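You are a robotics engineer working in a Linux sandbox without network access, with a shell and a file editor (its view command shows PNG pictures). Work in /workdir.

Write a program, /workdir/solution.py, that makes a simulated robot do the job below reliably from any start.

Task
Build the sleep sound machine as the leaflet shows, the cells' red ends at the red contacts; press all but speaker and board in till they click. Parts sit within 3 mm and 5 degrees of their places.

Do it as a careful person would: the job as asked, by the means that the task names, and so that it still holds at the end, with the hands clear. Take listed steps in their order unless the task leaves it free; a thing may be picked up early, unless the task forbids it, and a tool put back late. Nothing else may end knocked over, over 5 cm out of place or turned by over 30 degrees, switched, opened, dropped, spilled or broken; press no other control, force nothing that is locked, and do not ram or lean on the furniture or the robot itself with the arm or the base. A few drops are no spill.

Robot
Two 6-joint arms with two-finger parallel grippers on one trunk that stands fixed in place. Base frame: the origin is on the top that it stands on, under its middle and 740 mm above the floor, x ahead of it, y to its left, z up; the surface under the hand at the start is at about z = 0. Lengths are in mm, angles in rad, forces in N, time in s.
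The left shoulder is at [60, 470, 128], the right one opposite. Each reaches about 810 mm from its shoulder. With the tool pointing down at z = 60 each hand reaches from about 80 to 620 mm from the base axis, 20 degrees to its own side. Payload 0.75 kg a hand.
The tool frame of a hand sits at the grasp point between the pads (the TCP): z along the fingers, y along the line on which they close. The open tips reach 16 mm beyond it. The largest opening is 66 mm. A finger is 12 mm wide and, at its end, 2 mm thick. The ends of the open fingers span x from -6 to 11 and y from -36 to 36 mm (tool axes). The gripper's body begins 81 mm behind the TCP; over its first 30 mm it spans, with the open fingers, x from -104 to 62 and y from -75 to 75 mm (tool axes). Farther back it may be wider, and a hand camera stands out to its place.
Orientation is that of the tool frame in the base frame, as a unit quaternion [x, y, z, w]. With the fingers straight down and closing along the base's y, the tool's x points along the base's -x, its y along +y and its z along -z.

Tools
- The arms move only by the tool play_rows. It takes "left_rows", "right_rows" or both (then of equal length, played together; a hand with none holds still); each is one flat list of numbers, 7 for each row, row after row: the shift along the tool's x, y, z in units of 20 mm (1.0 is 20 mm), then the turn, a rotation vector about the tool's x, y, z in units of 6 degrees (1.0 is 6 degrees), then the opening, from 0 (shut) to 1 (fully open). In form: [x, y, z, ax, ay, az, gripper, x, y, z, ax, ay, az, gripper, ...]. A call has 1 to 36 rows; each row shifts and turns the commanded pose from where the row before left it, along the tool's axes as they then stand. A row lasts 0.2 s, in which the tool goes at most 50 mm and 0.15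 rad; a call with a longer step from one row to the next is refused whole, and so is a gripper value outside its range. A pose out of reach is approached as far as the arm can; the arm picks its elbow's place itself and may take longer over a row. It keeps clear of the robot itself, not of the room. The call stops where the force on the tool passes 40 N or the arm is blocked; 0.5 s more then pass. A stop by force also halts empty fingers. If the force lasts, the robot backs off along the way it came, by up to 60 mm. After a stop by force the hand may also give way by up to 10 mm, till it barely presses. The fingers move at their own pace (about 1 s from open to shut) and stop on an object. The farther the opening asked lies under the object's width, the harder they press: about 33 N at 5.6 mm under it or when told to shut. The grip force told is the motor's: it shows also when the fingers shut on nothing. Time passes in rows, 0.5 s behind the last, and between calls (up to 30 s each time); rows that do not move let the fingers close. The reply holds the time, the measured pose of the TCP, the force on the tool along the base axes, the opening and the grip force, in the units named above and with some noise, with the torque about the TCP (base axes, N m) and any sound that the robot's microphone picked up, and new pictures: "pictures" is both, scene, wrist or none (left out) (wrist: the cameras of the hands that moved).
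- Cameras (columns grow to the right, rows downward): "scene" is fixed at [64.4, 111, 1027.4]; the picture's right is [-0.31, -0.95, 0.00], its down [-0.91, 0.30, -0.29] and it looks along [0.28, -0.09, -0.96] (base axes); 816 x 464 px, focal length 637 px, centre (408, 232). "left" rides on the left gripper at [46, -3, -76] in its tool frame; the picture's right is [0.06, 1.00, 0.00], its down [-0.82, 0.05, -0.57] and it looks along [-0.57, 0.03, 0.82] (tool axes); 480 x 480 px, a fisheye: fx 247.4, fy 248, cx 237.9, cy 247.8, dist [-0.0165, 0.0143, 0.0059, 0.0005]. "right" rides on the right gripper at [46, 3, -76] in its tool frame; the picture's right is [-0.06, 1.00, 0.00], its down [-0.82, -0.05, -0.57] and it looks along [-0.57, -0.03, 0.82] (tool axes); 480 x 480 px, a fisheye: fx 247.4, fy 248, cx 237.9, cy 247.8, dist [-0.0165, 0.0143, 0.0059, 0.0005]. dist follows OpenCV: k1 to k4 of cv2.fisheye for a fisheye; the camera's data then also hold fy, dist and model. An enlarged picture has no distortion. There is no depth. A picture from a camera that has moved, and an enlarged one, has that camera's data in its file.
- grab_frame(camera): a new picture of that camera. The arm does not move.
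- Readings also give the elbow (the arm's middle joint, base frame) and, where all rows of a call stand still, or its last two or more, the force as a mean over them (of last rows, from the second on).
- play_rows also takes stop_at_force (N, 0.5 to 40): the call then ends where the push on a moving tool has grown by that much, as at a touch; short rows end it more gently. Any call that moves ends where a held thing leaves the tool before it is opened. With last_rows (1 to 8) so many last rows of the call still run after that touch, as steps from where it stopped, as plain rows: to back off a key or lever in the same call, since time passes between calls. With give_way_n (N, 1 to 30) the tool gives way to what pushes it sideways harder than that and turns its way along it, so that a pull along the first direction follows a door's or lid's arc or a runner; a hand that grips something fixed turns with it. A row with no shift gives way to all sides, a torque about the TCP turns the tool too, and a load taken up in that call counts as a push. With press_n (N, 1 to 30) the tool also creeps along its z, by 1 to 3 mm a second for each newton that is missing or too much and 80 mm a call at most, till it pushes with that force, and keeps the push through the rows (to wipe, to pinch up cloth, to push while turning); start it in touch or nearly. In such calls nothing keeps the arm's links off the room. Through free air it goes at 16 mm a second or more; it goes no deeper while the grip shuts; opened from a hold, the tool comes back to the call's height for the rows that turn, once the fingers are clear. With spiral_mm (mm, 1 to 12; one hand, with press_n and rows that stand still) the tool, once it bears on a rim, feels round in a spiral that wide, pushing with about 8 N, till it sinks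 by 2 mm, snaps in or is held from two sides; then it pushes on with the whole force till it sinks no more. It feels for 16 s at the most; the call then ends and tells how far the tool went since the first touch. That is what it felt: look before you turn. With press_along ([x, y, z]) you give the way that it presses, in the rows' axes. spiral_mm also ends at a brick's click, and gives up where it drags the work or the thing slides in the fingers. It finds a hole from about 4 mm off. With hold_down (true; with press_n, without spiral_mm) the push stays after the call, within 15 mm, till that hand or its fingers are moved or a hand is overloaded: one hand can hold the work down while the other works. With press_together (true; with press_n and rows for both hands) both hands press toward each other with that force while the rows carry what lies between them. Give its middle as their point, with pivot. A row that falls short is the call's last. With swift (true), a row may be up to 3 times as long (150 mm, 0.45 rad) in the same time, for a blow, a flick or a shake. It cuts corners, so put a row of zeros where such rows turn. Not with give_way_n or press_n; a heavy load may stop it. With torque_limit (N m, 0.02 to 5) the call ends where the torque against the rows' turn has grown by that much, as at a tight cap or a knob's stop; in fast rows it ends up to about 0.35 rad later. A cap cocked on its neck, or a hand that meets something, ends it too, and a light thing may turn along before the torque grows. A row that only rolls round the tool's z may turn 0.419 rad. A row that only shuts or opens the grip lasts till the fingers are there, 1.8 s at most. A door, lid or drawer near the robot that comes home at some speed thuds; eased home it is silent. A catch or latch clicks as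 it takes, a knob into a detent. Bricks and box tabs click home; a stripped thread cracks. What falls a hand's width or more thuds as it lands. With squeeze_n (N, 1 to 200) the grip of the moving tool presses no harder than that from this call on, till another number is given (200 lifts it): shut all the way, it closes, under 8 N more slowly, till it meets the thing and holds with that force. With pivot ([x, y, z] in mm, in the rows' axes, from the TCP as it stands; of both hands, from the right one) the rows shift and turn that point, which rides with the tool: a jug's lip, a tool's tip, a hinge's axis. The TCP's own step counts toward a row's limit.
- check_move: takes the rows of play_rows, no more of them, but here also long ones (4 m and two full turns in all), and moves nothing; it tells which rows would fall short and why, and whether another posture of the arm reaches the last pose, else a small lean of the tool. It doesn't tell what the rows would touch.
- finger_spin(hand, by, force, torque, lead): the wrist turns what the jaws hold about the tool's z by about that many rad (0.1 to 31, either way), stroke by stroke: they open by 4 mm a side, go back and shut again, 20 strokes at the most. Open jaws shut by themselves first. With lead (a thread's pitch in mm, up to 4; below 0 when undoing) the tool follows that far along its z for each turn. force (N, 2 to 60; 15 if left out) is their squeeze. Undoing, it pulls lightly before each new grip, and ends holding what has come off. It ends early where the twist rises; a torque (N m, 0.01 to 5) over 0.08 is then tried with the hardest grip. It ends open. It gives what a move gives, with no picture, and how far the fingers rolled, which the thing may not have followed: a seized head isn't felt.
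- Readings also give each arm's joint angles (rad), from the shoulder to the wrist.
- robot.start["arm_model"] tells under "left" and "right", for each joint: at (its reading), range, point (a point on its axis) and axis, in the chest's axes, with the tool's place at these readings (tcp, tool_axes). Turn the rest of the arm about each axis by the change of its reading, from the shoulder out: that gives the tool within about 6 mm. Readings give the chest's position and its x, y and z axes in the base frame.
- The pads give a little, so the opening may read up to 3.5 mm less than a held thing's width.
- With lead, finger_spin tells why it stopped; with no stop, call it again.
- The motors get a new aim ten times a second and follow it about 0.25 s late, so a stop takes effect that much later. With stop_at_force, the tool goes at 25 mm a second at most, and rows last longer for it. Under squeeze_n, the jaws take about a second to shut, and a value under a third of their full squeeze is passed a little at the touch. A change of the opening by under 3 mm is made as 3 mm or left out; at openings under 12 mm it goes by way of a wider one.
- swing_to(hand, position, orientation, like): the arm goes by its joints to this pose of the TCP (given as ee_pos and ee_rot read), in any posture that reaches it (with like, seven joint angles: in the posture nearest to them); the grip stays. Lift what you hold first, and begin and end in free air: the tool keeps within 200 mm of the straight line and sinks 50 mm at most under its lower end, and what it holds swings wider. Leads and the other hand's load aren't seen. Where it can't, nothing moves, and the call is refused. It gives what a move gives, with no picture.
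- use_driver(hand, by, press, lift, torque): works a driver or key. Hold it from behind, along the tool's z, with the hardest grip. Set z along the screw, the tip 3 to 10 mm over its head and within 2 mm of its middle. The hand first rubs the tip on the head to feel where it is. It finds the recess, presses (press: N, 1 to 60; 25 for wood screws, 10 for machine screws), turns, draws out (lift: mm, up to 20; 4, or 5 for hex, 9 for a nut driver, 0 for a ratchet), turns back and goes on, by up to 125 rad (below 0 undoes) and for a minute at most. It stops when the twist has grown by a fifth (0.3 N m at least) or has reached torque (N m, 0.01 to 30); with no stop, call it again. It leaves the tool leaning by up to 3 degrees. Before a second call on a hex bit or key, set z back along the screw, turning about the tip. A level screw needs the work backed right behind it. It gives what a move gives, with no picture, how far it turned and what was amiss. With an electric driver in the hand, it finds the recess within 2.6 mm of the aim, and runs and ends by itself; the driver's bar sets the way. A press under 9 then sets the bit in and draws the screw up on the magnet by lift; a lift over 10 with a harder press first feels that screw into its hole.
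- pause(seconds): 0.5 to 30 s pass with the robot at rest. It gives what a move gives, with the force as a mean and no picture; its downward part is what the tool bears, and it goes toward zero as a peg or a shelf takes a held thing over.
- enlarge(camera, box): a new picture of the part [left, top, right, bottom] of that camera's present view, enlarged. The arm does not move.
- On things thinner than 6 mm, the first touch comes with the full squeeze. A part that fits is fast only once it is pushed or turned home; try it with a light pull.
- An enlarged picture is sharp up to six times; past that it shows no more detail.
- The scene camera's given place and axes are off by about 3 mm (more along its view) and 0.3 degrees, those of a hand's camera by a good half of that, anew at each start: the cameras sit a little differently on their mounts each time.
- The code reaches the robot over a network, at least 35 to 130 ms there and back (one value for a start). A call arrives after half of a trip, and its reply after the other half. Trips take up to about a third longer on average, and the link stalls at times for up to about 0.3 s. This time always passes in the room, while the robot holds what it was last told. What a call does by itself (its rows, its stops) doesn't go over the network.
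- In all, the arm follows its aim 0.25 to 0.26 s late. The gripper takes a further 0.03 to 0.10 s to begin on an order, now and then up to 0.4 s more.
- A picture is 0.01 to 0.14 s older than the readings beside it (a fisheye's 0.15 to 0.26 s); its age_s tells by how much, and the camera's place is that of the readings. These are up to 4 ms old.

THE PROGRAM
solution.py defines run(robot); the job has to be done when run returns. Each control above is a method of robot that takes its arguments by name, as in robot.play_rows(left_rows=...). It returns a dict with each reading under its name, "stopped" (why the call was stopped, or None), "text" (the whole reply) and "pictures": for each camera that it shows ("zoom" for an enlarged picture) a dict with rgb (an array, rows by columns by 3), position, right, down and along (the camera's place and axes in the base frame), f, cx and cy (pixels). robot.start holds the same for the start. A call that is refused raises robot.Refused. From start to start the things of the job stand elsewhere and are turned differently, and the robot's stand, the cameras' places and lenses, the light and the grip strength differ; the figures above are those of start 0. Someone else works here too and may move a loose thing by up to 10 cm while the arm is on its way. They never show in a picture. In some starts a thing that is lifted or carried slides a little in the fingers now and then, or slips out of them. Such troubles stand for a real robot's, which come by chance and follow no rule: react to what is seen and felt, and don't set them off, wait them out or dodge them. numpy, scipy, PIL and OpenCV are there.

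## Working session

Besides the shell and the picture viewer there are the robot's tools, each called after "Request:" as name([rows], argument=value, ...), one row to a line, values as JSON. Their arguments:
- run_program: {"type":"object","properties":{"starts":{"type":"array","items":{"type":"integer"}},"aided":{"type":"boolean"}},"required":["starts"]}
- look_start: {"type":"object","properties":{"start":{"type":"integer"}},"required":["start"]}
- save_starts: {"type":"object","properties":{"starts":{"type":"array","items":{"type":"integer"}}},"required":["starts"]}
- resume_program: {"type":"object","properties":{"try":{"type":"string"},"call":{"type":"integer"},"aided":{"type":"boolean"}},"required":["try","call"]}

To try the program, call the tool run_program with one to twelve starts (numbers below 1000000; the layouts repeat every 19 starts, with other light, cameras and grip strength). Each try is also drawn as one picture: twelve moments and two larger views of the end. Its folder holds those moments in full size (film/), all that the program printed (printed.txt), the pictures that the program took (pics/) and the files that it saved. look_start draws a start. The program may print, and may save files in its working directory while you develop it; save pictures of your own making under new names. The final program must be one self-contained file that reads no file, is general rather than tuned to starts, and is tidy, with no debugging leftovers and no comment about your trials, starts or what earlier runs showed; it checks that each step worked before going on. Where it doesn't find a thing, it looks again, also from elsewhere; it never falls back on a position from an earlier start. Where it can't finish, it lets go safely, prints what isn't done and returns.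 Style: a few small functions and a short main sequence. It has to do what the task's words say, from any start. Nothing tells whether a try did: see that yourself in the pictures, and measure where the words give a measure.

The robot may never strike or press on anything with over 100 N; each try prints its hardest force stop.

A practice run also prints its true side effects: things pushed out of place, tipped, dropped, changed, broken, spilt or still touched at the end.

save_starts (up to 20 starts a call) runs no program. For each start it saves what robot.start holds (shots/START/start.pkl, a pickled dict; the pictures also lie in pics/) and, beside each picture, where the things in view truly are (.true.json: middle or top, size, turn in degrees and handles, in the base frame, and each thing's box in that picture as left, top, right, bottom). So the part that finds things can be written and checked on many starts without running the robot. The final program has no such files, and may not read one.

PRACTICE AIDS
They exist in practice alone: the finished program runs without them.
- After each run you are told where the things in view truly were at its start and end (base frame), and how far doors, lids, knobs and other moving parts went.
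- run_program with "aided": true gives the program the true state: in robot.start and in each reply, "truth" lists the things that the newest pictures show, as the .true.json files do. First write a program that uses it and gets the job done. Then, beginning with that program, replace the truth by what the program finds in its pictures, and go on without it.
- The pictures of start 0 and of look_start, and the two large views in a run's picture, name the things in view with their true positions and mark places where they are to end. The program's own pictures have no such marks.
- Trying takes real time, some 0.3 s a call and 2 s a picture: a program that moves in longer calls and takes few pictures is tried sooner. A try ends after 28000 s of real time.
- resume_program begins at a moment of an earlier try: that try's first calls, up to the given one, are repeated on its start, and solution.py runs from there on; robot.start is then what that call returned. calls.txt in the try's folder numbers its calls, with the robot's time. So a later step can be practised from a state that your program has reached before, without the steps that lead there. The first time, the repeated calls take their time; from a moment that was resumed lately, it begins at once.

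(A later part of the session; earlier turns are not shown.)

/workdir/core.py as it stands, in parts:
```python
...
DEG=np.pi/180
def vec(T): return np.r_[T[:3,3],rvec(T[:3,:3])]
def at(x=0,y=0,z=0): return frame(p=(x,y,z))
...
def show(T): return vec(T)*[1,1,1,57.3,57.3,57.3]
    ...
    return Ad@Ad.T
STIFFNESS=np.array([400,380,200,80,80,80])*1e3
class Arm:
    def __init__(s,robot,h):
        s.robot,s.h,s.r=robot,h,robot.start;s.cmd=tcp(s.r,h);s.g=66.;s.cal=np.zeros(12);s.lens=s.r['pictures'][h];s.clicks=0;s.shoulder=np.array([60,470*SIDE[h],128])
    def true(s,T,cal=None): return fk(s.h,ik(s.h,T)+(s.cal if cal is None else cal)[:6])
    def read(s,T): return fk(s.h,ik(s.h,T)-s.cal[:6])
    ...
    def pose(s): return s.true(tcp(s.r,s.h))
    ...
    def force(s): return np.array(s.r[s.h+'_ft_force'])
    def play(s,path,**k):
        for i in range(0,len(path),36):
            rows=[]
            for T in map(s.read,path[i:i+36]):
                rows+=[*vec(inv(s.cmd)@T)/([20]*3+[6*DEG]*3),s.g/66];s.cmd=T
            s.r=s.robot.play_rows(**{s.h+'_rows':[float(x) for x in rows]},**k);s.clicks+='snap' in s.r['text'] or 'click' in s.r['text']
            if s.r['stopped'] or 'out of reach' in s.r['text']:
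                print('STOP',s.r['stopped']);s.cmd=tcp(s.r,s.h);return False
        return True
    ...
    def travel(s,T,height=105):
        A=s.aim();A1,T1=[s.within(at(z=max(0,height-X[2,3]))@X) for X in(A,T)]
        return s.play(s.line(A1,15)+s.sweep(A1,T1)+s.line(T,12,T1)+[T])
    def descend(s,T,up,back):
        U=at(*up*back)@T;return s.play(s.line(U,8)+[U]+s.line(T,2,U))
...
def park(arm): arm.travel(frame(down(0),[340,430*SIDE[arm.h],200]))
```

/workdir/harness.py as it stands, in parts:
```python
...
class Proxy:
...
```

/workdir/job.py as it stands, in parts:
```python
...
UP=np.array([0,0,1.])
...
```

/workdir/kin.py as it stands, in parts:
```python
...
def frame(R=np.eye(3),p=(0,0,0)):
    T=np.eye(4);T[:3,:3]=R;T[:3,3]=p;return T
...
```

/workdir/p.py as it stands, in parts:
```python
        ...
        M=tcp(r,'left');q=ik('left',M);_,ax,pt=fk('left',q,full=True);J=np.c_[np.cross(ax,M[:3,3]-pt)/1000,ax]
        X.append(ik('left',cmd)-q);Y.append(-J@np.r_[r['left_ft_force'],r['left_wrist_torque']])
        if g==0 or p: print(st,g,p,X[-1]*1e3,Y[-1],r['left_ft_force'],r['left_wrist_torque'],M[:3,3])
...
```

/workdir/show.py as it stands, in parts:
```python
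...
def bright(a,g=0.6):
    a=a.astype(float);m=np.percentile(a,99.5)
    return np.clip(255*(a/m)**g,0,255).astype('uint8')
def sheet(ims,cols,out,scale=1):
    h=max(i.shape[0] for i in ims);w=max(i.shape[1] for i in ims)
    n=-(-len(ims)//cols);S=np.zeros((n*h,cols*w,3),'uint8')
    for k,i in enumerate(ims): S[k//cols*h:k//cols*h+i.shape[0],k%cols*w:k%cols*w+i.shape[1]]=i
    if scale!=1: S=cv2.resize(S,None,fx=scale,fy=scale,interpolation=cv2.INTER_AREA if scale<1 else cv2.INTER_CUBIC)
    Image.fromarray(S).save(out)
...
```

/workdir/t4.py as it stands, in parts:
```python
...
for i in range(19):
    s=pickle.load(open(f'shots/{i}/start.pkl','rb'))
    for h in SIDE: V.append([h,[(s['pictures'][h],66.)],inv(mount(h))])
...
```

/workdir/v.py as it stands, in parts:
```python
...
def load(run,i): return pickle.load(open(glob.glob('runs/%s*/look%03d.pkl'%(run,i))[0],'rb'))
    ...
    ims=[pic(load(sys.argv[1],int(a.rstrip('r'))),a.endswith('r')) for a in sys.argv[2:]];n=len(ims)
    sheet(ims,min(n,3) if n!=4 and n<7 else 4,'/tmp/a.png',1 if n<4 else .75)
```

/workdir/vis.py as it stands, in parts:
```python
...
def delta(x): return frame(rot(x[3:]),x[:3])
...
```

```bash
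cd /workdir; cat runs/015_start14/log.txt | sed 's/  */ /g'
```

```text
POSE [ 1.12 0.74 0.84 0. 1.57 -1.57] [ 0. 0.02 3.3 0. -3.32 0. ]
variant (8, 8, 8, 25, 25, 25) 8 8 start [ 9.32 3.6 -14.83 -0.54 1.42 -0.91]
 back lag [-2.1 -9.64 -6.04 2.1 6.63 -4.19]
 [-3. -0.6 -2.9] [-0.36 -4.69 18.15 13.17 -8.32 3.55] [2. 4.3 3.1]
 [0.7 0.8 3.5] [ 1.68 -4.97 -2.66 -5.98 -1.97 -0.78] [3.7 7.8 3.5]
 [0.1 0.9 4.2] [-2.24 -2.53 -9.43 7.65 5.52 1.48] [ 5.7 12. 2.2]
 [-0.1 -0.2 -4.5] [ 1.43 -2.4 19.37 -3.9 -17.87 0.82] [2.4 4.1 2.3]
 down [ 0. -1.1 -6.2] [ 0.32 1.87 17.26 -3.31 -13.74 -0.1 ]
variant (15, 15, 15, 50, 50, 50) 8 12 start [ 18.02 7.45 -20.94 -1.24 2.82 -1.82]
 back lag [ -8.99 -18.72 -2.26 5.14 -4.82 -10.83]
 [-0.9 -0.1 -2.7] [-3.75 -1.38 11.44 14.09 -8.88 0.16] [2.3 4.7 2.6]
 [-1.3 1. -0.6] [ 2.61 -2.49 6.53 0.91 -7.93 2.07] [-0.3 -1.8 2. ]
 [-1. -0.4 0.7] [ 0.77 -1.76 0.87 1.5 3.29 -1.73] [3.7 4.8 3.5]
 [0.5 0.8 3. ] [ 0.2 0.26 -10.49 -1.03 5.87 5.96] [1.2 3.4 1.8]
 down [ 0.8 -0.8 -2.3] [-0.21 1.79 4.4 -4.8 -3.2 -2.47]
variant (15, 15, 15, 50, 50, 50) 8 6 start [ 18.02 7.45 -20.94 -1.24 2.82 -1.82]
 back lag [ -4.58 -14.45 -11.99 -0.53 7.63 -5.22]
 [-1.2 -0.6 -4.7] [ -4.53 -6.5 27.41 16.5 -21.26 -2.82] [-1. -3.1 1.9]
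 [-0.1 -0.2 5.8] [ 1.1 -6.71 -7.12 -3. 9.04 -3.3 ] [4.4 8.2 2.5]
 [-1.3 1.2 0.9] [ 3.32 -4.15 4.53 -0.56 -6.68 7.12] [ 4.2 10.5 2.2]
 [ 0.9 -0.6 2.1] [-1.09 0.78 -8.42 -2.4 9.14 0.34] [ 5.2 10.4 1.8]
 down [ 0.7 -2.3 -2.6] [-1.3 3.17 2.86 -4.66 5.22 0.35]
POSE [0.85 0.01 2. 0. 1.13 0.52] [ 0. 1.44 1.92 0. -3.36 0. ]
variant (8, 8, 8, 25, 25, 25) 8 8 start [ -1.51 -7.51 -12.96 1.41 -0.19 -1.52]
 back lag [ -3.78 -11.26 -3.85 -0.23 -1.83 -5.93]
 [-2.6 -0.6 -5.2] [-0.64 7.28 10.11 9.77 -6.57 -0.6 ] [0.8 1.2 4. ]
 [-0.1 0.7 -0.1] [ 2.38 0.6 -0.37 -1.4 -1.78 0.82] [1.2 0.4 3. ]
 [ 0.9 -0.7 -0.3] [-2.33 3.12 -2.72 -2.01 3.69 -3.62] [1.9 1.2 4.2]
 [ 1.3 -0.4 0.2] [-3.73 1.41 -2.46 -0. 1.06 -3.91] [1. 0.8 3.5]
 down [ 0.4 -0.6 -1.3] [-2.09 1.52 3. 0. -4.52 -0.29]
variant (15, 15, 15, 50, 50, 50) 8 12 start [ -2.61 -14.94 -17.42 2.89 -0.25 -3.05]
 back lag [ -7.24 -8.49 -3.87 0.55 -1.75 -10.14]
 [-1.2 -1.5 -6.2] [-6.19 12.04 7.95 10.96 -4.87 -8.95] [0.8 1.8 4.3]
 [-0.4 0.7 0.4] [ 4.16 1.75 -3.62 -3.44 4.39 7.43] [1.4 0.6 3. ]
 [-0.3 0.3 0.3] [ 2.2 0.42 -1.62 -1.71 2.47 2.76] [0.9 1.4 3.7]
 [-0.3 1.2 -1.2] [ -0.05 -1.9 6.71 5.7 -14.25 -4.59] [1.5 0.8 3.2]
 down [ 0.1 -1.1 -1.2] [ -3.64 -4.48 10.17 2.34 -12.6 -6.88]
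variant (15, 15, 15, 50, 50, 50) 8 6 start [ -2.61 -14.94 -17.42 2.89 -0.25 -3.05]
 back lag [ -6.77 -3.66 -8.16 1.54 2.1 -10.11]
 [-2.2 -0.6 -6.1] [ 0.14 9.15 11.15 6.66 -9.76 -2.79] [1.7 1.6 3.8]
 [ 0.9 -0.1 -0.5] [-1.47 1.36 0.18 -1.4 -3.08 0.92] [ 0. -0.2 2.9]
 [-1. 0.1 -0.6] [ 0.76 -0.75 3.13 3.11 -2.09 3.54] [1.4 1.2 4.3]
 [0.2 0.2 1.2] [-1.25 4.41 -9.86 2.22 14.17 -4.37] [1.5 0.5 4.1]
 down [ 0.6 -0.5 0.5] [-3.55 4.43 -7.5 2.3 11.78 -6.81]
POSE [ 1.1 0.65 1.04 -0. 1.11 0. ] [ 0. 0.5 2.47 -0. -2.97 -0. ]
variant (8, 8, 8, 25, 25, 25) 8 8 start [ -1.97 -0.16 -14.24 -1.15 0.52 2.44]
 back lag [ -6.23 -9.42 7.65 14.39 -14.23 3.9 ]
 [-1. -0.8 -7.6] [ -2.87 2.76 19.26 12.43 -16.41 -9.33] [2.2 2.7 2.4]
 [0.7 0.2 1.2] [ 2.21 3.66 -11.13 -10.39 10.18 6.71] [0.5 3.2 3.2]
 [-1.2 -0.3 -0.6] [-0.64 -2.81 6.84 7.33 -3.46 -1.3 ] [0.7 2.1 3.6]
 [1.3 1. 3.5] [-0.97 -3.79 -2.62 -0.71 -4.38 -8.78] [2.6 4.9 2.1]
 down [ 1.2 0.1 -0.4] [-0.95 0.44 1.34 -2.62 -5.13 0.27]
variant (15, 15, 15, 50, 50, 50) 8 12 start [ -0.77 0.41 -20.24 -2.33 1.18 4.79]
 back lag [ -7.11 -27.82 7.01 14.28 -13.62 -1.33]
 [-1.1 -1.7 -2.6] [ -3.5 -6.77 20.39 12.79 -12.53 -12.92] [2.9 4.4 3.7]
 [0.2 0.9 2.3] [ 3.42 -2.99 -0.81 -10.04 -3.51 9.45] [4.3 6.4 2.7]
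 [ 0. 1. -1.3] [-1.09 5.67 -6. 6.18 1.8 -4.25] [-0.5 -1. 1.9]
 [ 0.9 -0.1 0.4] [-0.37 0.69 -2.41 -3.51 1.08 1. ] [-4.4 -9.8 -1.4]
 down [ 0.4 -1.6 -4.8] [-0.64 2.9 9.46 -3.99 -5.62 2.07]
variant (15, 15, 15, 50, 50, 50) 8 6 start [ -0.77 0.41 -20.24 -2.33 1.18 4.79]
 back lag [ -6.41 -25.61 -4.91 11.23 4.12 5.11]
 [ 0.1 -2. -2. ] [-3.2 -4.7 14.44 5.09 -7.24 -6. ] [1.9 4.3 3.7]
 [-0.6 0.9 3.2] [ 1.22 -3.51 -3.31 1.22 1.48 -3.3 ] [4.2 8.1 1.9]
 [-0.1 0.4 -2.4] [ 0.16 1.94 4.79 0.98 -7.46 1.3 ] [1. 2.2 2.7]
 [-0.8 -0.4 -2.3] [ 2.81 1.94 3.12 -6.4 -0.01 6.06] [2.4 5. 3.5]
 down [ 0.1 0.2 -3.2] [ 0.71 10.74 -10.68 -2.43 10.34 4.01]
```

```bash
cd /workdir; cat > solution.py <<'E'
import sys; sys.path.insert(0,'/workdir')
import core,harness,pickle
from job import *
def run(robot):
    robot=harness.Proxy(robot)
    arms={h:Arm(robot,h) for h in SIDE}
    park(arms['left'])
    a=arms['right'];h='right'
    def rep(tag):
        q=ik(h,a.pose());T,ax,pt=fk(h,q,full=True);tau=np.cross(ax,T[:3,3]-pt)@a.force()/1e3+ax@np.array(a.r[h+'_wrist_torque'])
        print(tag,a.cmd[:3,3]-T[:3,3],'lag',(ik(h,a.cmd)-q)*1e3,'tau',tau,'t',a.r['time'])
    for p,yaw,pitch in (((300,20,110),-90,0),):
        d=np.array(p)-a.shoulder;R=Rz(np.arctan2(d[1],d[0]))@Ry(np.pi-pitch*DEG)@Rz(yaw*DEG)
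        T=frame(R,p);a.travel(T);q=ik(h,T);dq=(ik(h,at(z=-1)@T)-q)
        for z in (0,0,0,1,2,3,4):
            a.descend(at(z=z)@T,UP,20);rep('z%d'%z)
        for k in range(3): a.r=robot.pause(seconds=.5);rep('pause')
        D=dq*8+np.where(dq>=0,1,-1)*np.array((15,15,15,50,50,50))/1e3
        for k in range(4):
            a.play([fk(h,q-D*t) for t in (.3,.6,1,1)]+[fk(h,q-D*(1-t)) for t in np.arange(1,13)/12]);rep('joint')
        for k in range(3): a.r=robot.pause(seconds=.5);rep('pause')
        for k in range(4):
            a.play([fk(h,q-D*t) for t in (.3,.6,1,1)]+[fk(h,q-D*(1-t)) for t in np.arange(1,13)/12]+[T]*6);rep('joint+wait')
        for k in range(16):
            a.play([at(z=-1)@a.cmd]);rep('step')
E
```

```text
(no output)
```

Request:
run_program(starts=[14], aided=true)

```text
start 14: the program ran to its end; ended at 92 s after 39 calls; force stops 0; side effects: none; picture: runs/016_start14/film.png
truly, at the start (base frame, mm): sound machine chassis middle [333.0, 17.0, 17.0], turned -91.0 degrees; small speaker middle [290.0, 240.0, 19.0], turned -83.0 degrees; circuit board middle [396.0, 290.0, 26.0], turned -168.0 degrees; lithium cell middle [255.0, 341.0, 11.0], turned -83.0 degrees; lithium cell middle [299.0, 347.0, 11.0], turned 97.0 degrees; sound machine cover middle [380.0, -233.0, 25.0], turned -97.0 degrees; speaker grille middle [284.0, -166.0, 12.0], turned -97.0 degrees; sound cartridge middle [307.0, -285.0, 23.0], turned -97.0 degrees; power button middle [307.0, -229.0, 11.0], turned -97.0 degrees; control knob middle [258.0, -219.0, 12.0], turned -97.0 degrees; control knob middle [222.0, -300.0, 12.0], turned 64.0 degrees; cover tray middle [322.0, -226.0, 6.0], turned -97.0 degrees; cell tray middle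 [331.0, 297.0, 7.0], turned -83.0 degrees; leaflet middle [585.0, 24.0, 133.0], turned -87.0 degrees
truly, at the end (base frame, mm): sound machine chassis middle [333.0, 17.0, 17.0], turned -91.0 degrees; small speaker middle [290.0, 240.0, 19.0], turned -83.0 degrees; circuit board middle [396.0, 290.0, 26.0], turned -168.0 degrees; lithium cell middle [255.0, 341.0, 11.0], turned -83.0 degrees; lithium cell middle [299.0, 347.0, 11.0], turned 97.0 degrees; sound machine cover middle [380.0, -233.0, 25.0], turned -97.0 degrees; speaker grille middle [284.0, -166.0, 12.0], turned -97.0 degrees; sound cartridge middle [307.0, -285.0, 23.0], turned -97.0 degrees; power button middle [307.0, -229.0, 11.0], turned -97.0 degrees; control knob middle [258.0, -219.0, 12.0], turned -97.0 degrees; control knob middle [222.0, -300.0, 12.0], turned 64.0 degrees; cell tray middle [331.0, 297.0, 7.0], turned -83.0 degrees; cover tray middle [322.0, -226.0, 6.0], turned -97.0 degrees; leaflet middle [585.0, 24.0, 133.0], turned -87.0 degrees
```

```bash
cd /workdir; cat runs/016_start14/log.txt | sed 's/  */ /g'
```

```text
z0 [-1.3 0.3 1.4] lag [-0.25 -6.62 7.35 7.19 -5.24 -2.74] tau [ 0.17 -1.98 -2.39 0.15 -1.27 0.03] t 13.0
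z0 [-1.8 -0.7 -1.6] lag [ -0.07 -10.78 24.96 6.74 -16.73 -2.47] tau [-0.07 -1.9 -1.84 0.04 -0.74 0.01] t 16.7
z0 [-1. -0.1 -0.6] lag [ -1.23 -10.09 20.35 7.64 -16.72 -3.63] tau [ 0.13 -1.88 -2.5 0.09 -1.44 -0.01] t 20.4
z1 [-1.3 -0.5 -1.5] lag [ -0.73 -8.59 20.63 6.74 -14.59 -3.12] tau [ 0.01 -1.49 -2.05 0.06 -1.21 0.01] t 24.0
z2 [-1.6 -1. -2.5] lag [ -0.64 -12.1 30.36 6.74 -20.82 -2.97] tau [-0.15 -1.87 -2.04 -0.04 -0.97 0.01] t 27.7
z3 [-1.5 -0.8 -1.1] lag [ -1.52 -12.44 26.31 9.14 -17.92 -1.84] tau [ 0.24 -1.65 -2.35 0.11 -1.45 -0. ] t 31.3
z4 [-1.8 -1.4 -1.8] lag [ -1.51 -16.55 36.15 9.15 -23.66 -1.75] tau [ 0.05 -1.35 -1.99 0.01 -1.25 -0.03] t 35.0
pause [-1.7 -1.3 -1.4] lag [ -1.59 -15.69 33.25 9.15 -21.62 -1.85] tau [ 0.24 -1.55 -2.1 0.11 -1.26 -0. ] t 36.2
pause [-1.5 -1.1 -1.1] lag [ -1.76 -14.09 29.31 9.15 -19.29 -2.04] tau [-0.31 -1.77 -2.25 -0.11 -1.29 -0.01] t 37.4
pause [-1.4 -1. -0.9] lag [ -1.84 -13.28 27.18 9.14 -17.95 -2.14] tau [ 0.13 -1.11 -1.9 0.08 -1.32 0.01] t 38.5
joint [-1.3 0. -0.2] lag [-3.18 -3.91 7.71 14.54 -4.53 4.55] tau [-0.02 -0.5 -0.37 -0.09 -0.13 -0.01] t 42.5
joint [-3.2 1.5 -4. ] lag [ 1.7 -3.97 20.5 13.05 -19.66 -0.58] tau [ 0.48 -0.14 0.58 0.08 0.8 -0.01] t 46.4
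joint [-3.4 1.3 -0.5] lag [ 2.03 -3.12 7.29 12.6 -5.33 1.52] tau [-0.36 -0.95 -1.9 -0.25 -1.36 0.01] t 50.4
joint [-4.2 1.6 -1.1] lag [ 3.59 -3.59 10.14 12.6 -7.69 5.06] tau [-0.13 -0.56 -0.52 -0.09 -0.25 -0.02] t 54.4
pause [-4. 1.5 -1.1] lag [ 4.06 -1.97 7.22 10.19 -4.91 1.6 ] tau [ 0.14 0.38 0.62 -0. 0.32 -0.02] t 55.5
pause [-3.9 1.5 -1. ] lag [ 3.9 -1.72 6.43 10.19 -4.37 1.43] tau [ 0.34 0.1 0.6 0.02 0.49 -0.02] t 56.6
pause [-3.8 1.5 -0.9] lag [ 3.73 -1.48 5.65 10.19 -3.84 1.26] tau [ 0.22 0.09 0.31 -0.03 0.19 -0.02] t 57.8
joint+wait [-4.3 1.6 -1.1] lag [ 3.92 -1.66 6.65 12.13 -4.15 7.76] tau [ 0.4 0.19 0.88 0.06 0.73 -0.03] t 62.8
joint+wait [-5.4 2. -0.7] lag [ 5.34 -1.88 5.69 14.09 -2.51 6.76] tau [-0.21 -0.87 -1.78 -0.19 -1.27 -0.05] t 67.9
joint+wait [-4.7 1.6 -1.9] lag [ 4.58 -2.68 11.17 12.14 -7.66 6.05] tau [ 0.05 0.45 1.47 -0.06 1.18 0. ] t 73.0
joint+wait [-6. 2.2 -1.8] lag [ 7.2 -2.94 11.29 12.14 -7.52 4.78] tau [-0.14 -0.98 -1.51 -0.16 -0.92 -0.02] t 78.1
step [-6.1 1.8 -2.5] lag [ 7.21 -2.99 13.72 11.67 -7.95 4.76] tau [ 0.09 -1.92 -2. -0.05 -0.89 -0.01] t 79.0
step [-6. 1.9 -3.3] lag [ 7.12 -2.2 14.95 11.67 -9.98 4.66] tau [-0.03 -2.13 -2.06 -0.13 -0.84 -0.01] t 79.8
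step [-5.6 2.3 -1.5] lag [ 6.63 -1.34 7.4 12.14 -5.23 4.06] tau [-0.1 -1.61 -2.18 -0.17 -1.26 -0.01] t 80.7
step [-5.6 2.3 -2.4] lag [ 6.63 -1.27 10.27 12.14 -8.17 4.05] tau [-0.26 -0.17 1.02 -0.23 1.19 -0.04] t 81.6
step [-5.5 2.2 -3.3] lag [ 6.38 -1.43 13.56 12.14 -11.3 3.8 ] tau [-0.19 -0.69 0.14 -0.16 0.65 -0.01] t 82.4
step [-6. 1.5 -4.1] lag [ 6.8 -3.85 20.63 11.67 -14.01 4.23] tau [ 0.08 -1.21 -1.29 -0.04 -0.53 -0. ] t 83.3
step [-6.1 1.1 -4.6] lag [ 6.09 -3.32 21.31 13.16 -12.82 3.47] tau [ 0.12 -1.44 -1.46 -0.02 -0.61 0.03] t 84.1
step [-6.3 1.1 -5.2] lag [ 6.42 -3.68 23.97 13.16 -15.11 3.79] tau [-0.46 -0.93 -0.53 -0.24 0.07 -0. ] t 84.9
step [-5.8 1.7 -2.9] lag [ 6.46 -4.35 17.54 12.14 -12.37 3.74] tau [ 0.26 -2.07 -2.12 0.05 -0.92 -0.01] t 85.8
step [-5.9 1.6 -3. ] lag [ 6.72 -2.9 15.24 11.68 -9.57 3.95] tau [ 0.1 -2.05 -2.16 -0.08 -0.98 -0.04] t 86.6
step [-5.8 1.6 -3.7] lag [ 6.38 -4.59 20.66 12.14 -15.24 3.62] tau [ 0.37 -1.78 -2.08 0.06 -1.05 -0.02] t 87.5
step [-6. 1.3 -3.6] lag [ 7.51 -2.78 17.04 9.27 -9.99 4.75] tau [-0.11 -1.71 -1.78 -0.13 -0.78 -0.01] t 88.3
step [-6. 1.4 -4.4] lag [ 7.6 -2.12 18.49 9.27 -12.11 4.83] tau [-0.01 -1.88 -1.87 -0.07 -0.75 -0.01] t 89.2
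step [-5.2 1.7 -2. ] lag [ 6.19 -3.27 12.59 10.2 -8.97 3.31] tau [-0.14 -1.88 -2.36 -0.13 -1.25 -0. ] t 90.1
step [-5.4 1.8 -2.5] lag [ 6.77 -1.08 10.28 9.74 -6.89 3.86] tau [-0.38 -1.63 -2.09 -0.19 -1.11 -0. ] t 90.9
step [-5.5 1.6 -3.3] lag [ 6.77 -2.03 14.67 9.74 -10.34 3.87] tau [-0.01 -2.36 -2.5 -0.06 -1.13 -0.01] t 91.8
```

```bash
cd /workdir; sed -n 12,14p runs/016_start14/calls.txt | cut -c1-700; python3 - <<'E'
from job import *
h='right';sh=np.array([60,-470,128]);p=(300,20,110);d=np.array(p)-sh;R=Rz(np.arctan2(d[1],d[0]))@Ry(np.pi)@Rz(-90*DEG)
T=frame(R,p);q=ik(h,T);dq=(ik(h,at(z=-1)@T)-q);D=dq*8+np.where(dq>=0,1,-1)*np.array((15,15,15,50,50,50))/1e3
path=[T]+[fk(h,q-D*t) for t in (.3,.6,1,1)]+[fk(h,q-D*(1-t)) for t in np.arange(1,13)/12]
U=np.array([20]*3+[6*DEG]*3)
rows=[vec(inv(a)@b)/U for a,b in zip(path,path[1:])]
for name,f in dict(r2=lambda X,r:X@delta(r.round(2)*U),r3=lambda X,r:X@delta(r.round(3)*U),turnfirst=lambda X,r:X@frame(rot(r[3:]*U[3:]))@at(*r[:3]*20),mid=lambda X,r:X@frame(rot(r[3:]*U[3:]/2))@at(*r[:3]*20)@frame(rot(r[3:]*U[3:]/2))).items():
    X=T
    for r in rows: X=f(X,r)
    print(name,X[:3,3]-T[:3,3],show(inv(T)@X))
E
```

```text
12 38.5 s pause
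13 42.5 s play_rows
14 46.4 s play_rows
r2 [-0.78  0.38  0.17] [-0.87  0.01 -0.17  0.18 -0.06  0.06]
r3 [ 0.04 -0.01 -0.03] [ 0.04 -0.    0.03 -0.   -0.   -0.  ]
turnfirst [-0.12  0.54  0.44] [-0.34 -0.43 -0.44 -0.   -0.    0.  ]
mid [-0.06  0.27  0.22] [-0.17 -0.22 -0.22 -0.   -0.   -0.  ]
```

```bash
cd /workdir; python3 - <<'E'
s=open('core.py').read()
s=s.replace("rows+=[*vec(inv(s.cmd)@T)/([20]*3+[6*DEG]*3),s.g/66];s.cmd=T","row=(vec(inv(s.cmd)@T)/UNIT).round(2);rows+=[*row,s.g/66];s.cmd=s.cmd@delta(row*UNIT)")
s=s.replace("STIFFNESS=","UNIT=np.array([20]*3+[6*DEG]*3)\nSTIFFNESS=")
open('core.py','w').write(s)
E
cat > solution.py <<'E'
import sys; sys.path.insert(0,'/workdir')
import core,harness,pickle
from job import *
def run(robot):
    robot=harness.Proxy(robot)
    arms={h:Arm(robot,h) for h in SIDE}
    park(arms['left'])
    a=arms['right'];h='right'
    for p,yaw,pitch in (((300,20,110),-90,0),((280,-220,100),30,0),((330,60,110),0,20)):
        d=np.array(p)-a.shoulder;R=Rz(np.arctan2(d[1],d[0]))@Ry(np.pi-pitch*DEG)@Rz(yaw*DEG)
        T=frame(R,p);q=ik(h,T);dq=(ik(h,at(z=-1)@T)-q)
        print('POSE',q,dq*1e3)
        for d,up,n in (((0,0,0,0,0,0),20,10),((0,0,0,0,0,0),24,6),((10,0,0,30,0,30),20,10),((10,0,0,30,0,30),24,6)):
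            a.travel(at(20,-30,30)@T);a.travel(T)
            D=np.where(dq>=0,1,-1)*np.array(d)/1e3;fix=np.zeros(6);out=[];W=lambda t:fk(h,ik(h,at(z=up*t)@T)+fix-D*t)
            for it in range(5):
                a.play([W(t) for t in (.3,.6,1,1)]+[W(1-t) for t in np.arange(1,n+1)/n])
                e=q-ik(h,a.pose());out+=[(T[:3,3]-a.pose()[:3,3]).round(1)];fix+=e*(1,.5,.4,.3,0)[it]
            a.play([fk(h,ik(h,at(z=-z)@T)+fix) for z in range(2,17,2)]);print(d,up,n,*out,'down',((at(z=-16)@T)[:3,3]-a.pose()[:3,3]).round(1),show(inv(T)@a.pose())[3:].round(1))
E
```

```text
(no output)
```

Request:
run_program(starts=[14,3], aided=true)

```text
start 14: the program ran to its end; ended at 265 s after 97 calls; force stops 0; side effects: none; picture: runs/017_start14/film.png
truly, at the start (base frame, mm): sound machine chassis middle [333.0, 17.0, 17.0], turned -91.0 degrees; small speaker middle [290.0, 240.0, 19.0], turned -83.0 degrees; circuit board middle [396.0, 290.0, 26.0], turned -168.0 degrees; lithium cell middle [255.0, 341.0, 11.0], turned -83.0 degrees; lithium cell middle [299.0, 347.0, 11.0], turned 97.0 degrees; sound machine cover middle [380.0, -233.0, 25.0], turned -97.0 degrees; speaker grille middle [284.0, -166.0, 12.0], turned -97.0 degrees; sound cartridge middle [307.0, -285.0, 23.0], turned -97.0 degrees; power button middle [307.0, -229.0, 11.0], turned -97.0 degrees; control knob middle [258.0, -219.0, 12.0], turned -97.0 degrees; control knob middle [222.0, -300.0, 12.0], turned 64.0 degrees; cover tray middle [322.0, -226.0, 6.0], turned -97.0 degrees; cell tray middle [331.0, 297.0, 7.0], turned -83.0 degrees; leaflet middle [585.0, 24.0, 133.0], turned -87.0 degrees
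truly, at the end (base frame, mm): sound machine chassis middle [333.0, 17.0, 17.0], turned -91.0 degrees; small speaker middle [290.0, 240.0, 19.0], turned -83.0 degrees; circuit board middle [396.0, 290.0, 26.0], turned -168.0 degrees; lithium cell middle [255.0, 341.0, 11.0], turned -83.0 degrees; lithium cell middle [299.0, 347.0, 11.0], turned 97.0 degrees; sound machine cover middle [380.0, -233.0, 25.0], turned -97.0 degrees; speaker grille middle [284.0, -166.0, 12.0], turned -97.0 degrees; sound cartridge middle [307.0, -285.0, 23.0], turned -97.0 degrees; power button middle [307.0, -229.0, 11.0], turned -97.0 degrees; control knob middle [258.0, -219.0, 12.0], turned -97.0 degrees; control knob middle [222.0, -300.0, 12.0], turned 64.0 degrees; cell tray middle [331.0, 297.0, 7.0], turned -83.0 degrees; leaflet middle [585.0, 24.0, 133.0], turned -87.0 degrees; cover tray middle [322.0, -226.0, 6.0], turned -97.0 degrees

start 3: the program ran to its end; ended at 264 s after 97 calls; force stops 0; side effects: none; picture: runs/017_start3/film.png
truly, at the start (base frame, mm): sound machine chassis middle [288.0, 6.0, 17.0], turned -46.0 degrees; small speaker middle [224.0, 241.0, 19.0], turned -94.0 degrees; circuit board middle [347.0, 197.0, 24.0], turned -38.0 degrees; lithium cell middle [209.0, 348.0, 11.0], turned -94.0 degrees; lithium cell middle [254.0, 345.0, 11.0], turned 86.0 degrees; sound machine cover middle [324.0, -234.0, 25.0], turned -104.0 degrees; speaker grille middle [237.0, -156.0, 12.0], turned -104.0 degrees; sound cartridge middle [246.0, -276.0, 23.0], turned -104.0 degrees; power button middle [252.0, -221.0, 11.0], turned -104.0 degrees; control knob middle [205.0, -205.0, 12.0], turned -104.0 degrees; control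 knob middle [163.0, -251.0, 12.0], turned -121.0 degrees; cover tray middle [268.0, -220.0, 6.0], turned -104.0 degrees; leaflet middle [533.0, 27.0, 133.0], turned -87.0 degrees; cell tray middle [275.0, 290.0, 7.0], turned -94.0 degrees
truly, at the end (base frame, mm): sound machine chassis middle [288.0, 6.0, 17.0], turned -46.0 degrees; small speaker middle [224.0, 241.0, 19.0], turned -94.0 degrees; circuit board middle [347.0, 197.0, 24.0], turned -38.0 degrees; lithium cell middle [209.0, 348.0, 11.0], turned -94.0 degrees; lithium cell middle [254.0, 345.0, 11.0], turned 86.0 degrees; sound machine cover middle [324.0, -234.0, 25.0], turned -104.0 degrees; speaker grille middle [237.0, -156.0, 12.0], turned -104.0 degrees; sound cartridge middle [246.0, -276.0, 23.0], turned -104.0 degrees; power button middle [252.0, -221.0, 11.0], turned -104.0 degrees; control knob middle [205.0, -205.0, 12.0], turned -104.0 degrees; control knob middle [163.0, -251.0, 12.0], turned -121.0 degrees; leaflet middle [533.0, 27.0, 133.0], turned -87.0 degrees; cell tray middle [275.0, 290.0, 7.0], turned -94.0 degrees; cover tray middle [268.0, -220.0, 6.0], turned -104.0 degrees
```

```bash
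cd /workdir; cat runs/017_start*/log.txt | sed 's/  */ /g'
```

```text
POSE [ 1.12 0.74 0.84 0. 1.57 -1.57] [ 0. 0.02 3.3 0. -3.32 0. ]
(0, 0, 0, 0, 0, 0) 20 10 [-2.7 -0.9 -0.7] [0.6 0.7 3.9] [0.5 0.5 3.2] [ 1.4 -1.8 -1.4] [ 1.5 -1.3 -0.4] down [ 1.8 -0.2 0.9] [-0.2 -0.3 0. ]
(0, 0, 0, 0, 0, 0) 24 6 [-1.9 -1.2 -5.3] [0.3 1.3 7.1] [ 0.7 -0.5 3.8] [0.4 0.3 5.7] [-0.1 -1. 0.2] down [0.8 0.5 3.7] [-0.3 0.1 0.1]
(10, 0, 0, 30, 0, 30) 20 10 [-3.9 -0. 2.6] [-0. -0.5 1.8] [2.2 1. 7.2] [0.4 1.2 6.2] [-0. -0.1 -1.2] down [ 0.5 -0.7 -4.4] [ 0.1 -0.2 0.1]
(10, 0, 0, 30, 0, 30) 24 6 [-2.9 -0.4 -0. ] [0.2 0.1 4.6] [-0.5 -0.2 2.3] [-0.7 -0.1 3.6] [ 0.3 -0.2 3.5] down [ 0.6 -0.1 1.9] [-0.2 0.1 0. ]
POSE [0.85 0.01 2. 0. 1.13 0.52] [ 0. 1.44 1.92 0. -3.36 0. ]
(0, 0, 0, 0, 0, 0) 20 10 [-0.6 -2. -5.2] [-0.8 0.6 0.5] [-1. 0.2 0.8] [-0.3 -0.2 -0.8] [-0.7 0.8 -0.3] down [-0.2 0.9 -0.3] [-0. -0. 0.3]
(0, 0, 0, 0, 0, 0) 24 6 [-1.1 -0.8 -5. ] [ 1.3 -0.4 0.3] [ 0.6 -0.6 -0.9] [-0.6 0.2 0.8] [-1. -0.2 1. ] down [-0.3 -0.3 0. ] [ 0. -0.2 0.2]
(10, 0, 0, 30, 0, 30) 20 10 [-2.3 0. -4. ] [ 0.1 -1.1 0.7] [ 0.1 0.3 -1.3] [-0.1 -0.8 -0.2] [ 0.1 0.2 -1.1] down [ 0.2 -0.6 -1.2] [-0.1 -0. 0. ]
(10, 0, 0, 30, 0, 30) 24 6 [-2.2 -0.3 -5.6] [-0.4 -0.8 1.7] [-0.7 0.6 -0.5] [ 0.1 -0.5 0.8] [ 0.3 -1. -0.2] down [ 0.5 -0.5 0. ] [-0. 0.2 0. ]
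POSE [ 1.1 0.65 1.04 -0. 1.11 0. ] [ 0. 0.5 2.47 -0. -2.97 -0. ]
(0, 0, 0, 0, 0, 0) 20 10 [-0.6 -0.2 -3.6] [-0.3 -0.3 -0.7] [-0.9 -0.6 -0.5] [-0.6 0.4 1.8] [-0.7 0.1 1.4] down [-0.8 -0.7 -1.6] [-0. -0.3 0. ]
(0, 0, 0, 0, 0, 0) 24 6 [ 0.1 0. -4.7] [-0.5 -1.3 -1.1] [ 0.3 -0.1 1.3] [-0.6 -0.5 -0.8] [-0.3 -0.2 0.8] down [-1.5 -0.5 -0.3] [0.2 0.1 0. ]
(10, 0, 0, 30, 0, 30) 20 10 [-2. -0. -3.3] [-0.3 -0.1 2.9] [-0.1 0.5 1.1] [ 0.1 -0.4 2.9] [-0.3 0.5 2.8] down [-0.4 -0.9 -5. ] [ 0.2 -0.4 -0. ]
(10, 0, 0, 30, 0, 30) 24 6 [-2.3 -0.2 -5.8] [-0.4 0.8 1.4] [-0.4 -0.5 0.1] [-0.4 0.9 6.7] [0.1 0. 3.8] down [0.8 0.3 0.8] [ 0.2 0.3 -0.1]
POSE [ 1.12 0.74 0.84 0. 1.57 -1.57] [ 0. 0.02 3.3 0. -3.32 0. ]
(0, 0, 0, 0, 0, 0) 20 10 [-0.8 -1.7 -3.3] [0.2 0.9 3.3] [-0.1 0.5 2. ] [-0.2 0.1 3. ] [-0.2 0. 3.7] down [-0.3 0.4 3. ] [-0.1 0.1 -0.1]
(0, 0, 0, 0, 0, 0) 24 6 [-0.4 -1. -1.3] [-0.6 -0.3 1.3] [0.2 1.1 5.3] [0.3 0.7 6.6] [0.2 0.4 3.3] down [0. 0.3 0.9] [-0.1 0.1 0. ]
(10, 0, 0, 30, 0, 30) 20 10 [-2.6 -0.5 -1.6] [-0.7 0.6 0.9] [1.4 0.5 7.4] [-0.2 0.3 4.3] [ 0.3 -0.7 1.5] down [ 0.5 -0.3 0.7] [-0.1 -0.2 0.3]
(10, 0, 0, 30, 0, 30) 24 6 [-2.3 0. -1. ] [0.2 0.2 1.8] [-0.7 -0.5 -0.4] [ 1.1 -0.5 1.1] [0.4 0.3 2.2] down [ 0.2 0.1 -0.2] [-0.2 -0.2 -0.1]
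POSE [0.85 0.01 2. 0. 1.13 0.52] [ 0. 1.44 1.92 0. -3.36 0. ]
(0, 0, 0, 0, 0, 0) 20 10 [-0.6 -1.7 -4.8] [0.1 0.3 0.4] [ 0.6 0.7 -0.4] [-0.5 -0.5 0.5] [-0.5 -0.4 0.6] down [-1. -1. 0.1] [-0.1 -0. 0. ]
(0, 0, 0, 0, 0, 0) 24 6 [ 0.1 -0.9 -5. ] [-1.4 -0.9 -0.3] [-0.4 -0. -0.1] [ 0.2 -0. 0.6] [ 0. -0.2 0.1] down [-0.3 -0.1 -0.3] [-0. 0.1 0. ]
(10, 0, 0, 30, 0, 30) 20 10 [-1.4 -0.6 -4.4] [ 0.5 0. -0.1] [ 0. -0.1 -0.5] [-0.3 0.3 0.5] [-1.1 -0.6 -0.2] down [ 0.2 -0.3 -0.3] [0.1 0. 0. ]
(10, 0, 0, 30, 0, 30) 24 6 [-1.2 -0.5 -4.9] [ 0.5 -0.4 0. ] [-0.8 -0.4 0.9] [ 0. -0.1 -0.4] [-0.8 0.8 -0.8] down [-0.2 -0.6 -0.5] [0.1 0. 0. ]
POSE [ 1.1 0.65 1.04 -0. 1.11 0. ] [ 0. 0.5 2.47 -0. -2.97 -0. ]
(0, 0, 0, 0, 0, 0) 20 10 [-0.4 -1.1 -5.6] [-0.3 -0.4 -0.9] [0. 0.1 1.5] [0.1 0.4 1.9] [-0.3 0.3 -0.3] down [-0.4 0.5 -0.7] [0.2 0.1 0.3]
(0, 0, 0, 0, 0, 0) 24 6 [-0.1 -1.3 -4.8] [-0.2 0.2 -1.4] [-0.4 -0.1 -0.1] [-0.3 0.3 1. ] [0.1 0.9 2.7] down [0.2 0.9 0.3] [0.1 0.2 0.1]
(10, 0, 0, 30, 0, 30) 20 10 [-1.8 -0.2 -4. ] [ 0.5 -0.3 0.7] [0.4 1. 5. ] [-0.2 -0.3 0.6] [0.1 0.2 2.4] down [ 0.4 -0.5 -3.3] [ 0.1 -0.4 0. ]
(10, 0, 0, 30, 0, 30) 24 6 [-1.9 -0.3 -6.1] [-0.1 0.4 1.1] [ 0. -1. 1.8] [0.5 0.7 8.7] [ 0.8 -1.3 3.2] down [ 1.4 -0.1 0.4] [ 0.1 -0. 0.1]
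```

```bash
cd /workdir; python3 - <<'E'
import pickle,cv2,numpy as np
from show import *
ims=[]
for i in range(19):
    p=pickle.load(open(f'shots/{i}/start.pkl','rb'))['pictures']
    im=bright(p['right']['rgb'],.7).copy();cv2.putText(im,str(i),(5,25),0,.9,(255,0,0),2);ims.append(im)
sheet(ims,5,'/tmp/a.png',.7)
E
```

```text
(no output)
```

View /tmp/a.png

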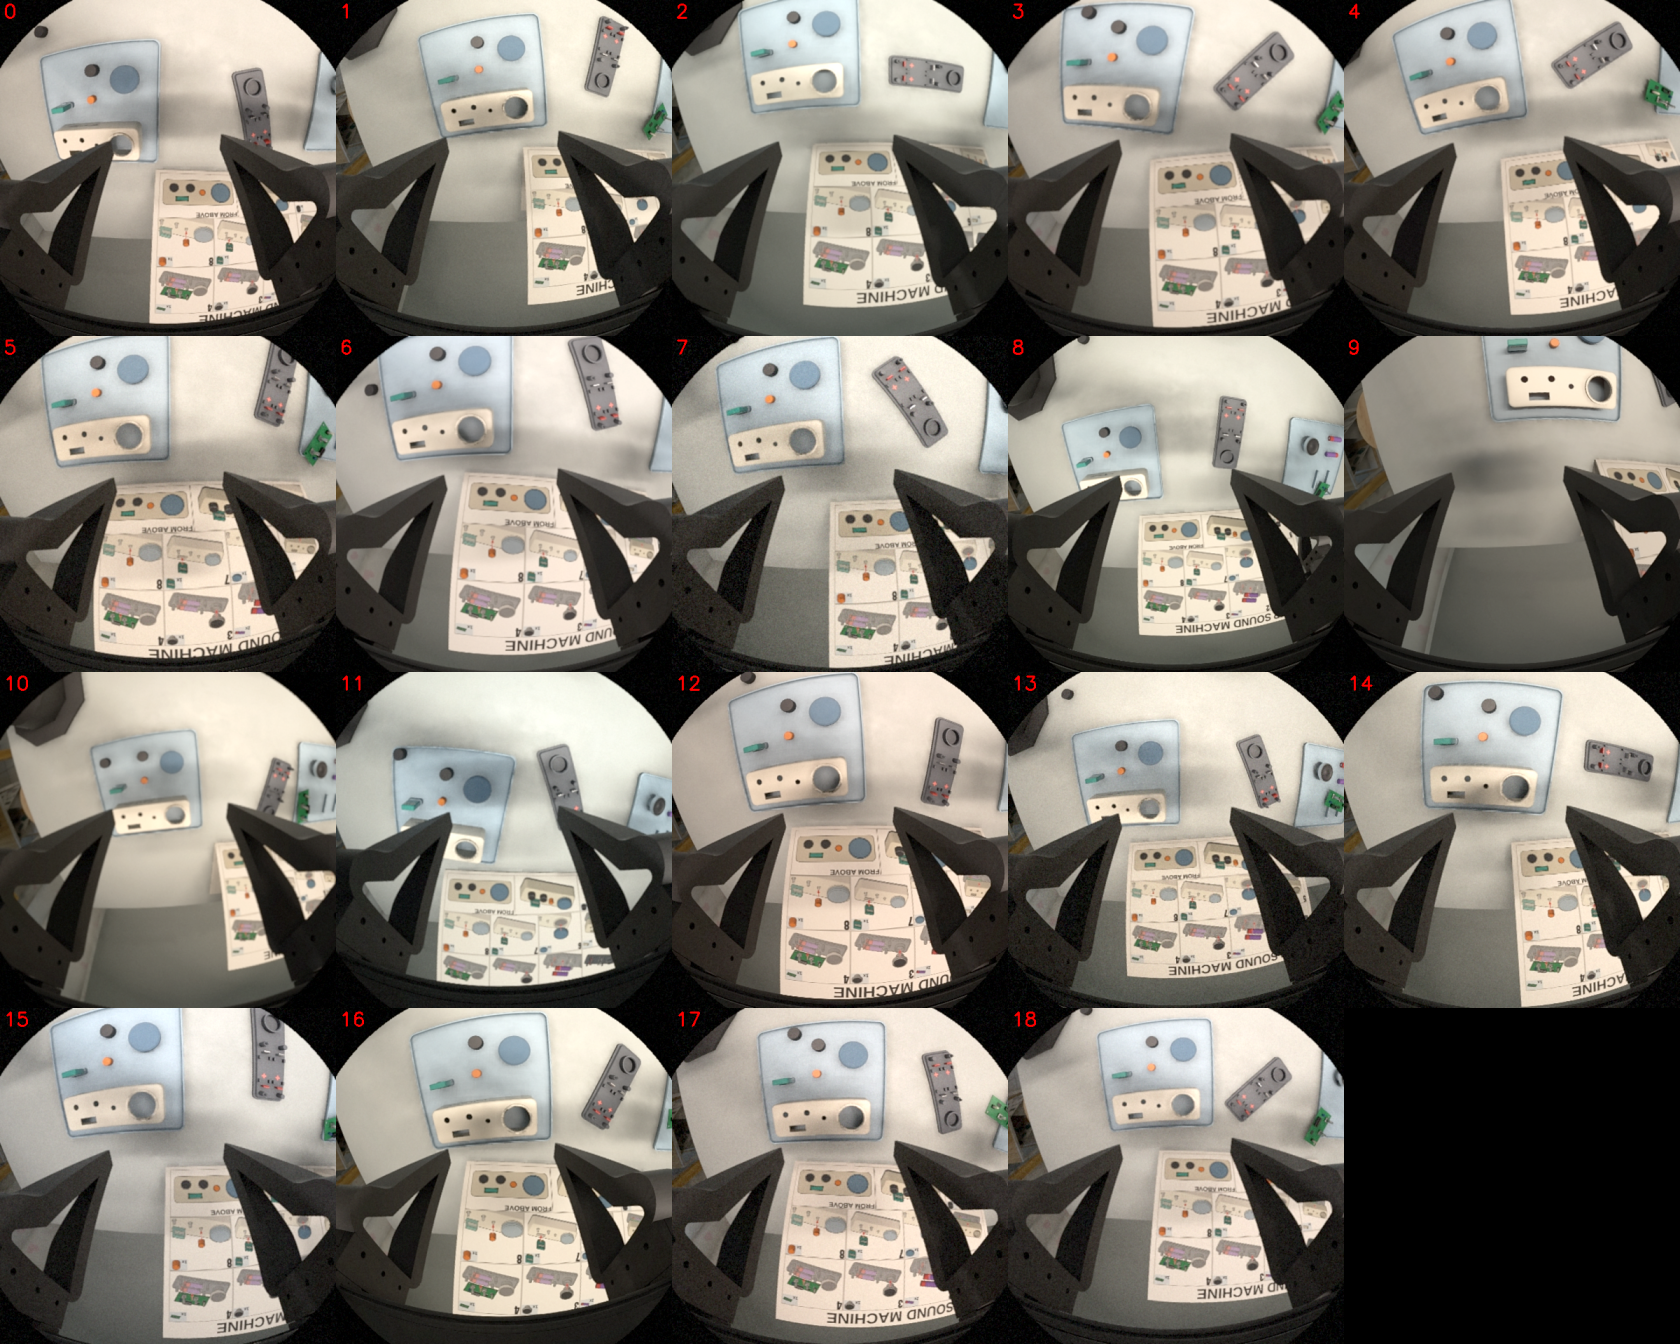

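```bash
cd /workdir; python3 - <<'E'
import pickle,cv2,numpy as np,json,collections
np.set_printoptions(suppress=True,precision=2,linewidth=200)
D=collections.defaultdict(list)
for i in range(19):
    p=pickle.load(open(f'shots/{i}/start.pkl','rb'))['pictures']
    for h in('left','right'):
        im=cv2.GaussianBlur(p[h]['rgb'].astype('f4'),(0,0),.8);T=json.load(open(f'shots/{i}/pics/000_{h}.true.json'))['things']
        key=[k for k in T[0] if 'box' in k][0]
        ch=[t for t in T if 'chassis' in t['name']]
        if not ch: continue
        b=np.array(ch[0][key]).astype(int);reg=im[max(b[1]-10,0):b[3]+10,max(b[0]-10,0):b[2]+10].reshape(-1,3);s=reg.sum(1);w=np.median(reg[(s>np.percentile(s,60))],0)
        D['white'].append(np.r_[w[1],np.log(w[[0,2]]/w[1])])
        for t in T:
            l,tp,r,bt=t[key];cx,cy=int((l+r)/2),int((tp+bt)/2)
            if cy>190 or not 30<cx<450 or 'leaf' in t['name']: continue
            k=max(1,int(min(r-l,bt-tp)*.2));c=np.log((np.median(im[max(cy-k,0):cy+k+1,cx-k:cx+k+1].reshape(-1,3),0)+4)/(w+4))
            D[t['name']].append([c[1],c[0]-c[1],c[2]-c[1]])
for k,v in D.items(): v=np.array(v);print('%-24s'%k,len(v),*np.percentile(v,[5,50,95],axis=0).T)
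E
```

```text
Traceback (most recent call last):
  File "<stdin>", line 14, in <module>
KeyError: 'box'
```

```bash
cd /workdir; python3 - <<'E'
import pickle,cv2,numpy as np
from show import *
ims=[]
for i in range(19):
    p=pickle.load(open(f'shots/{i}/start.pkl','rb'))['pictures']
    im=bright(p['left']['rgb'],.7)[:260].copy();cv2.putText(im,str(i),(5,25),0,.9,(255,0,0),2);ims.append(im)
sheet(ims,4,'/tmp/a.png',.85)
E
```

```text
(no output)
```

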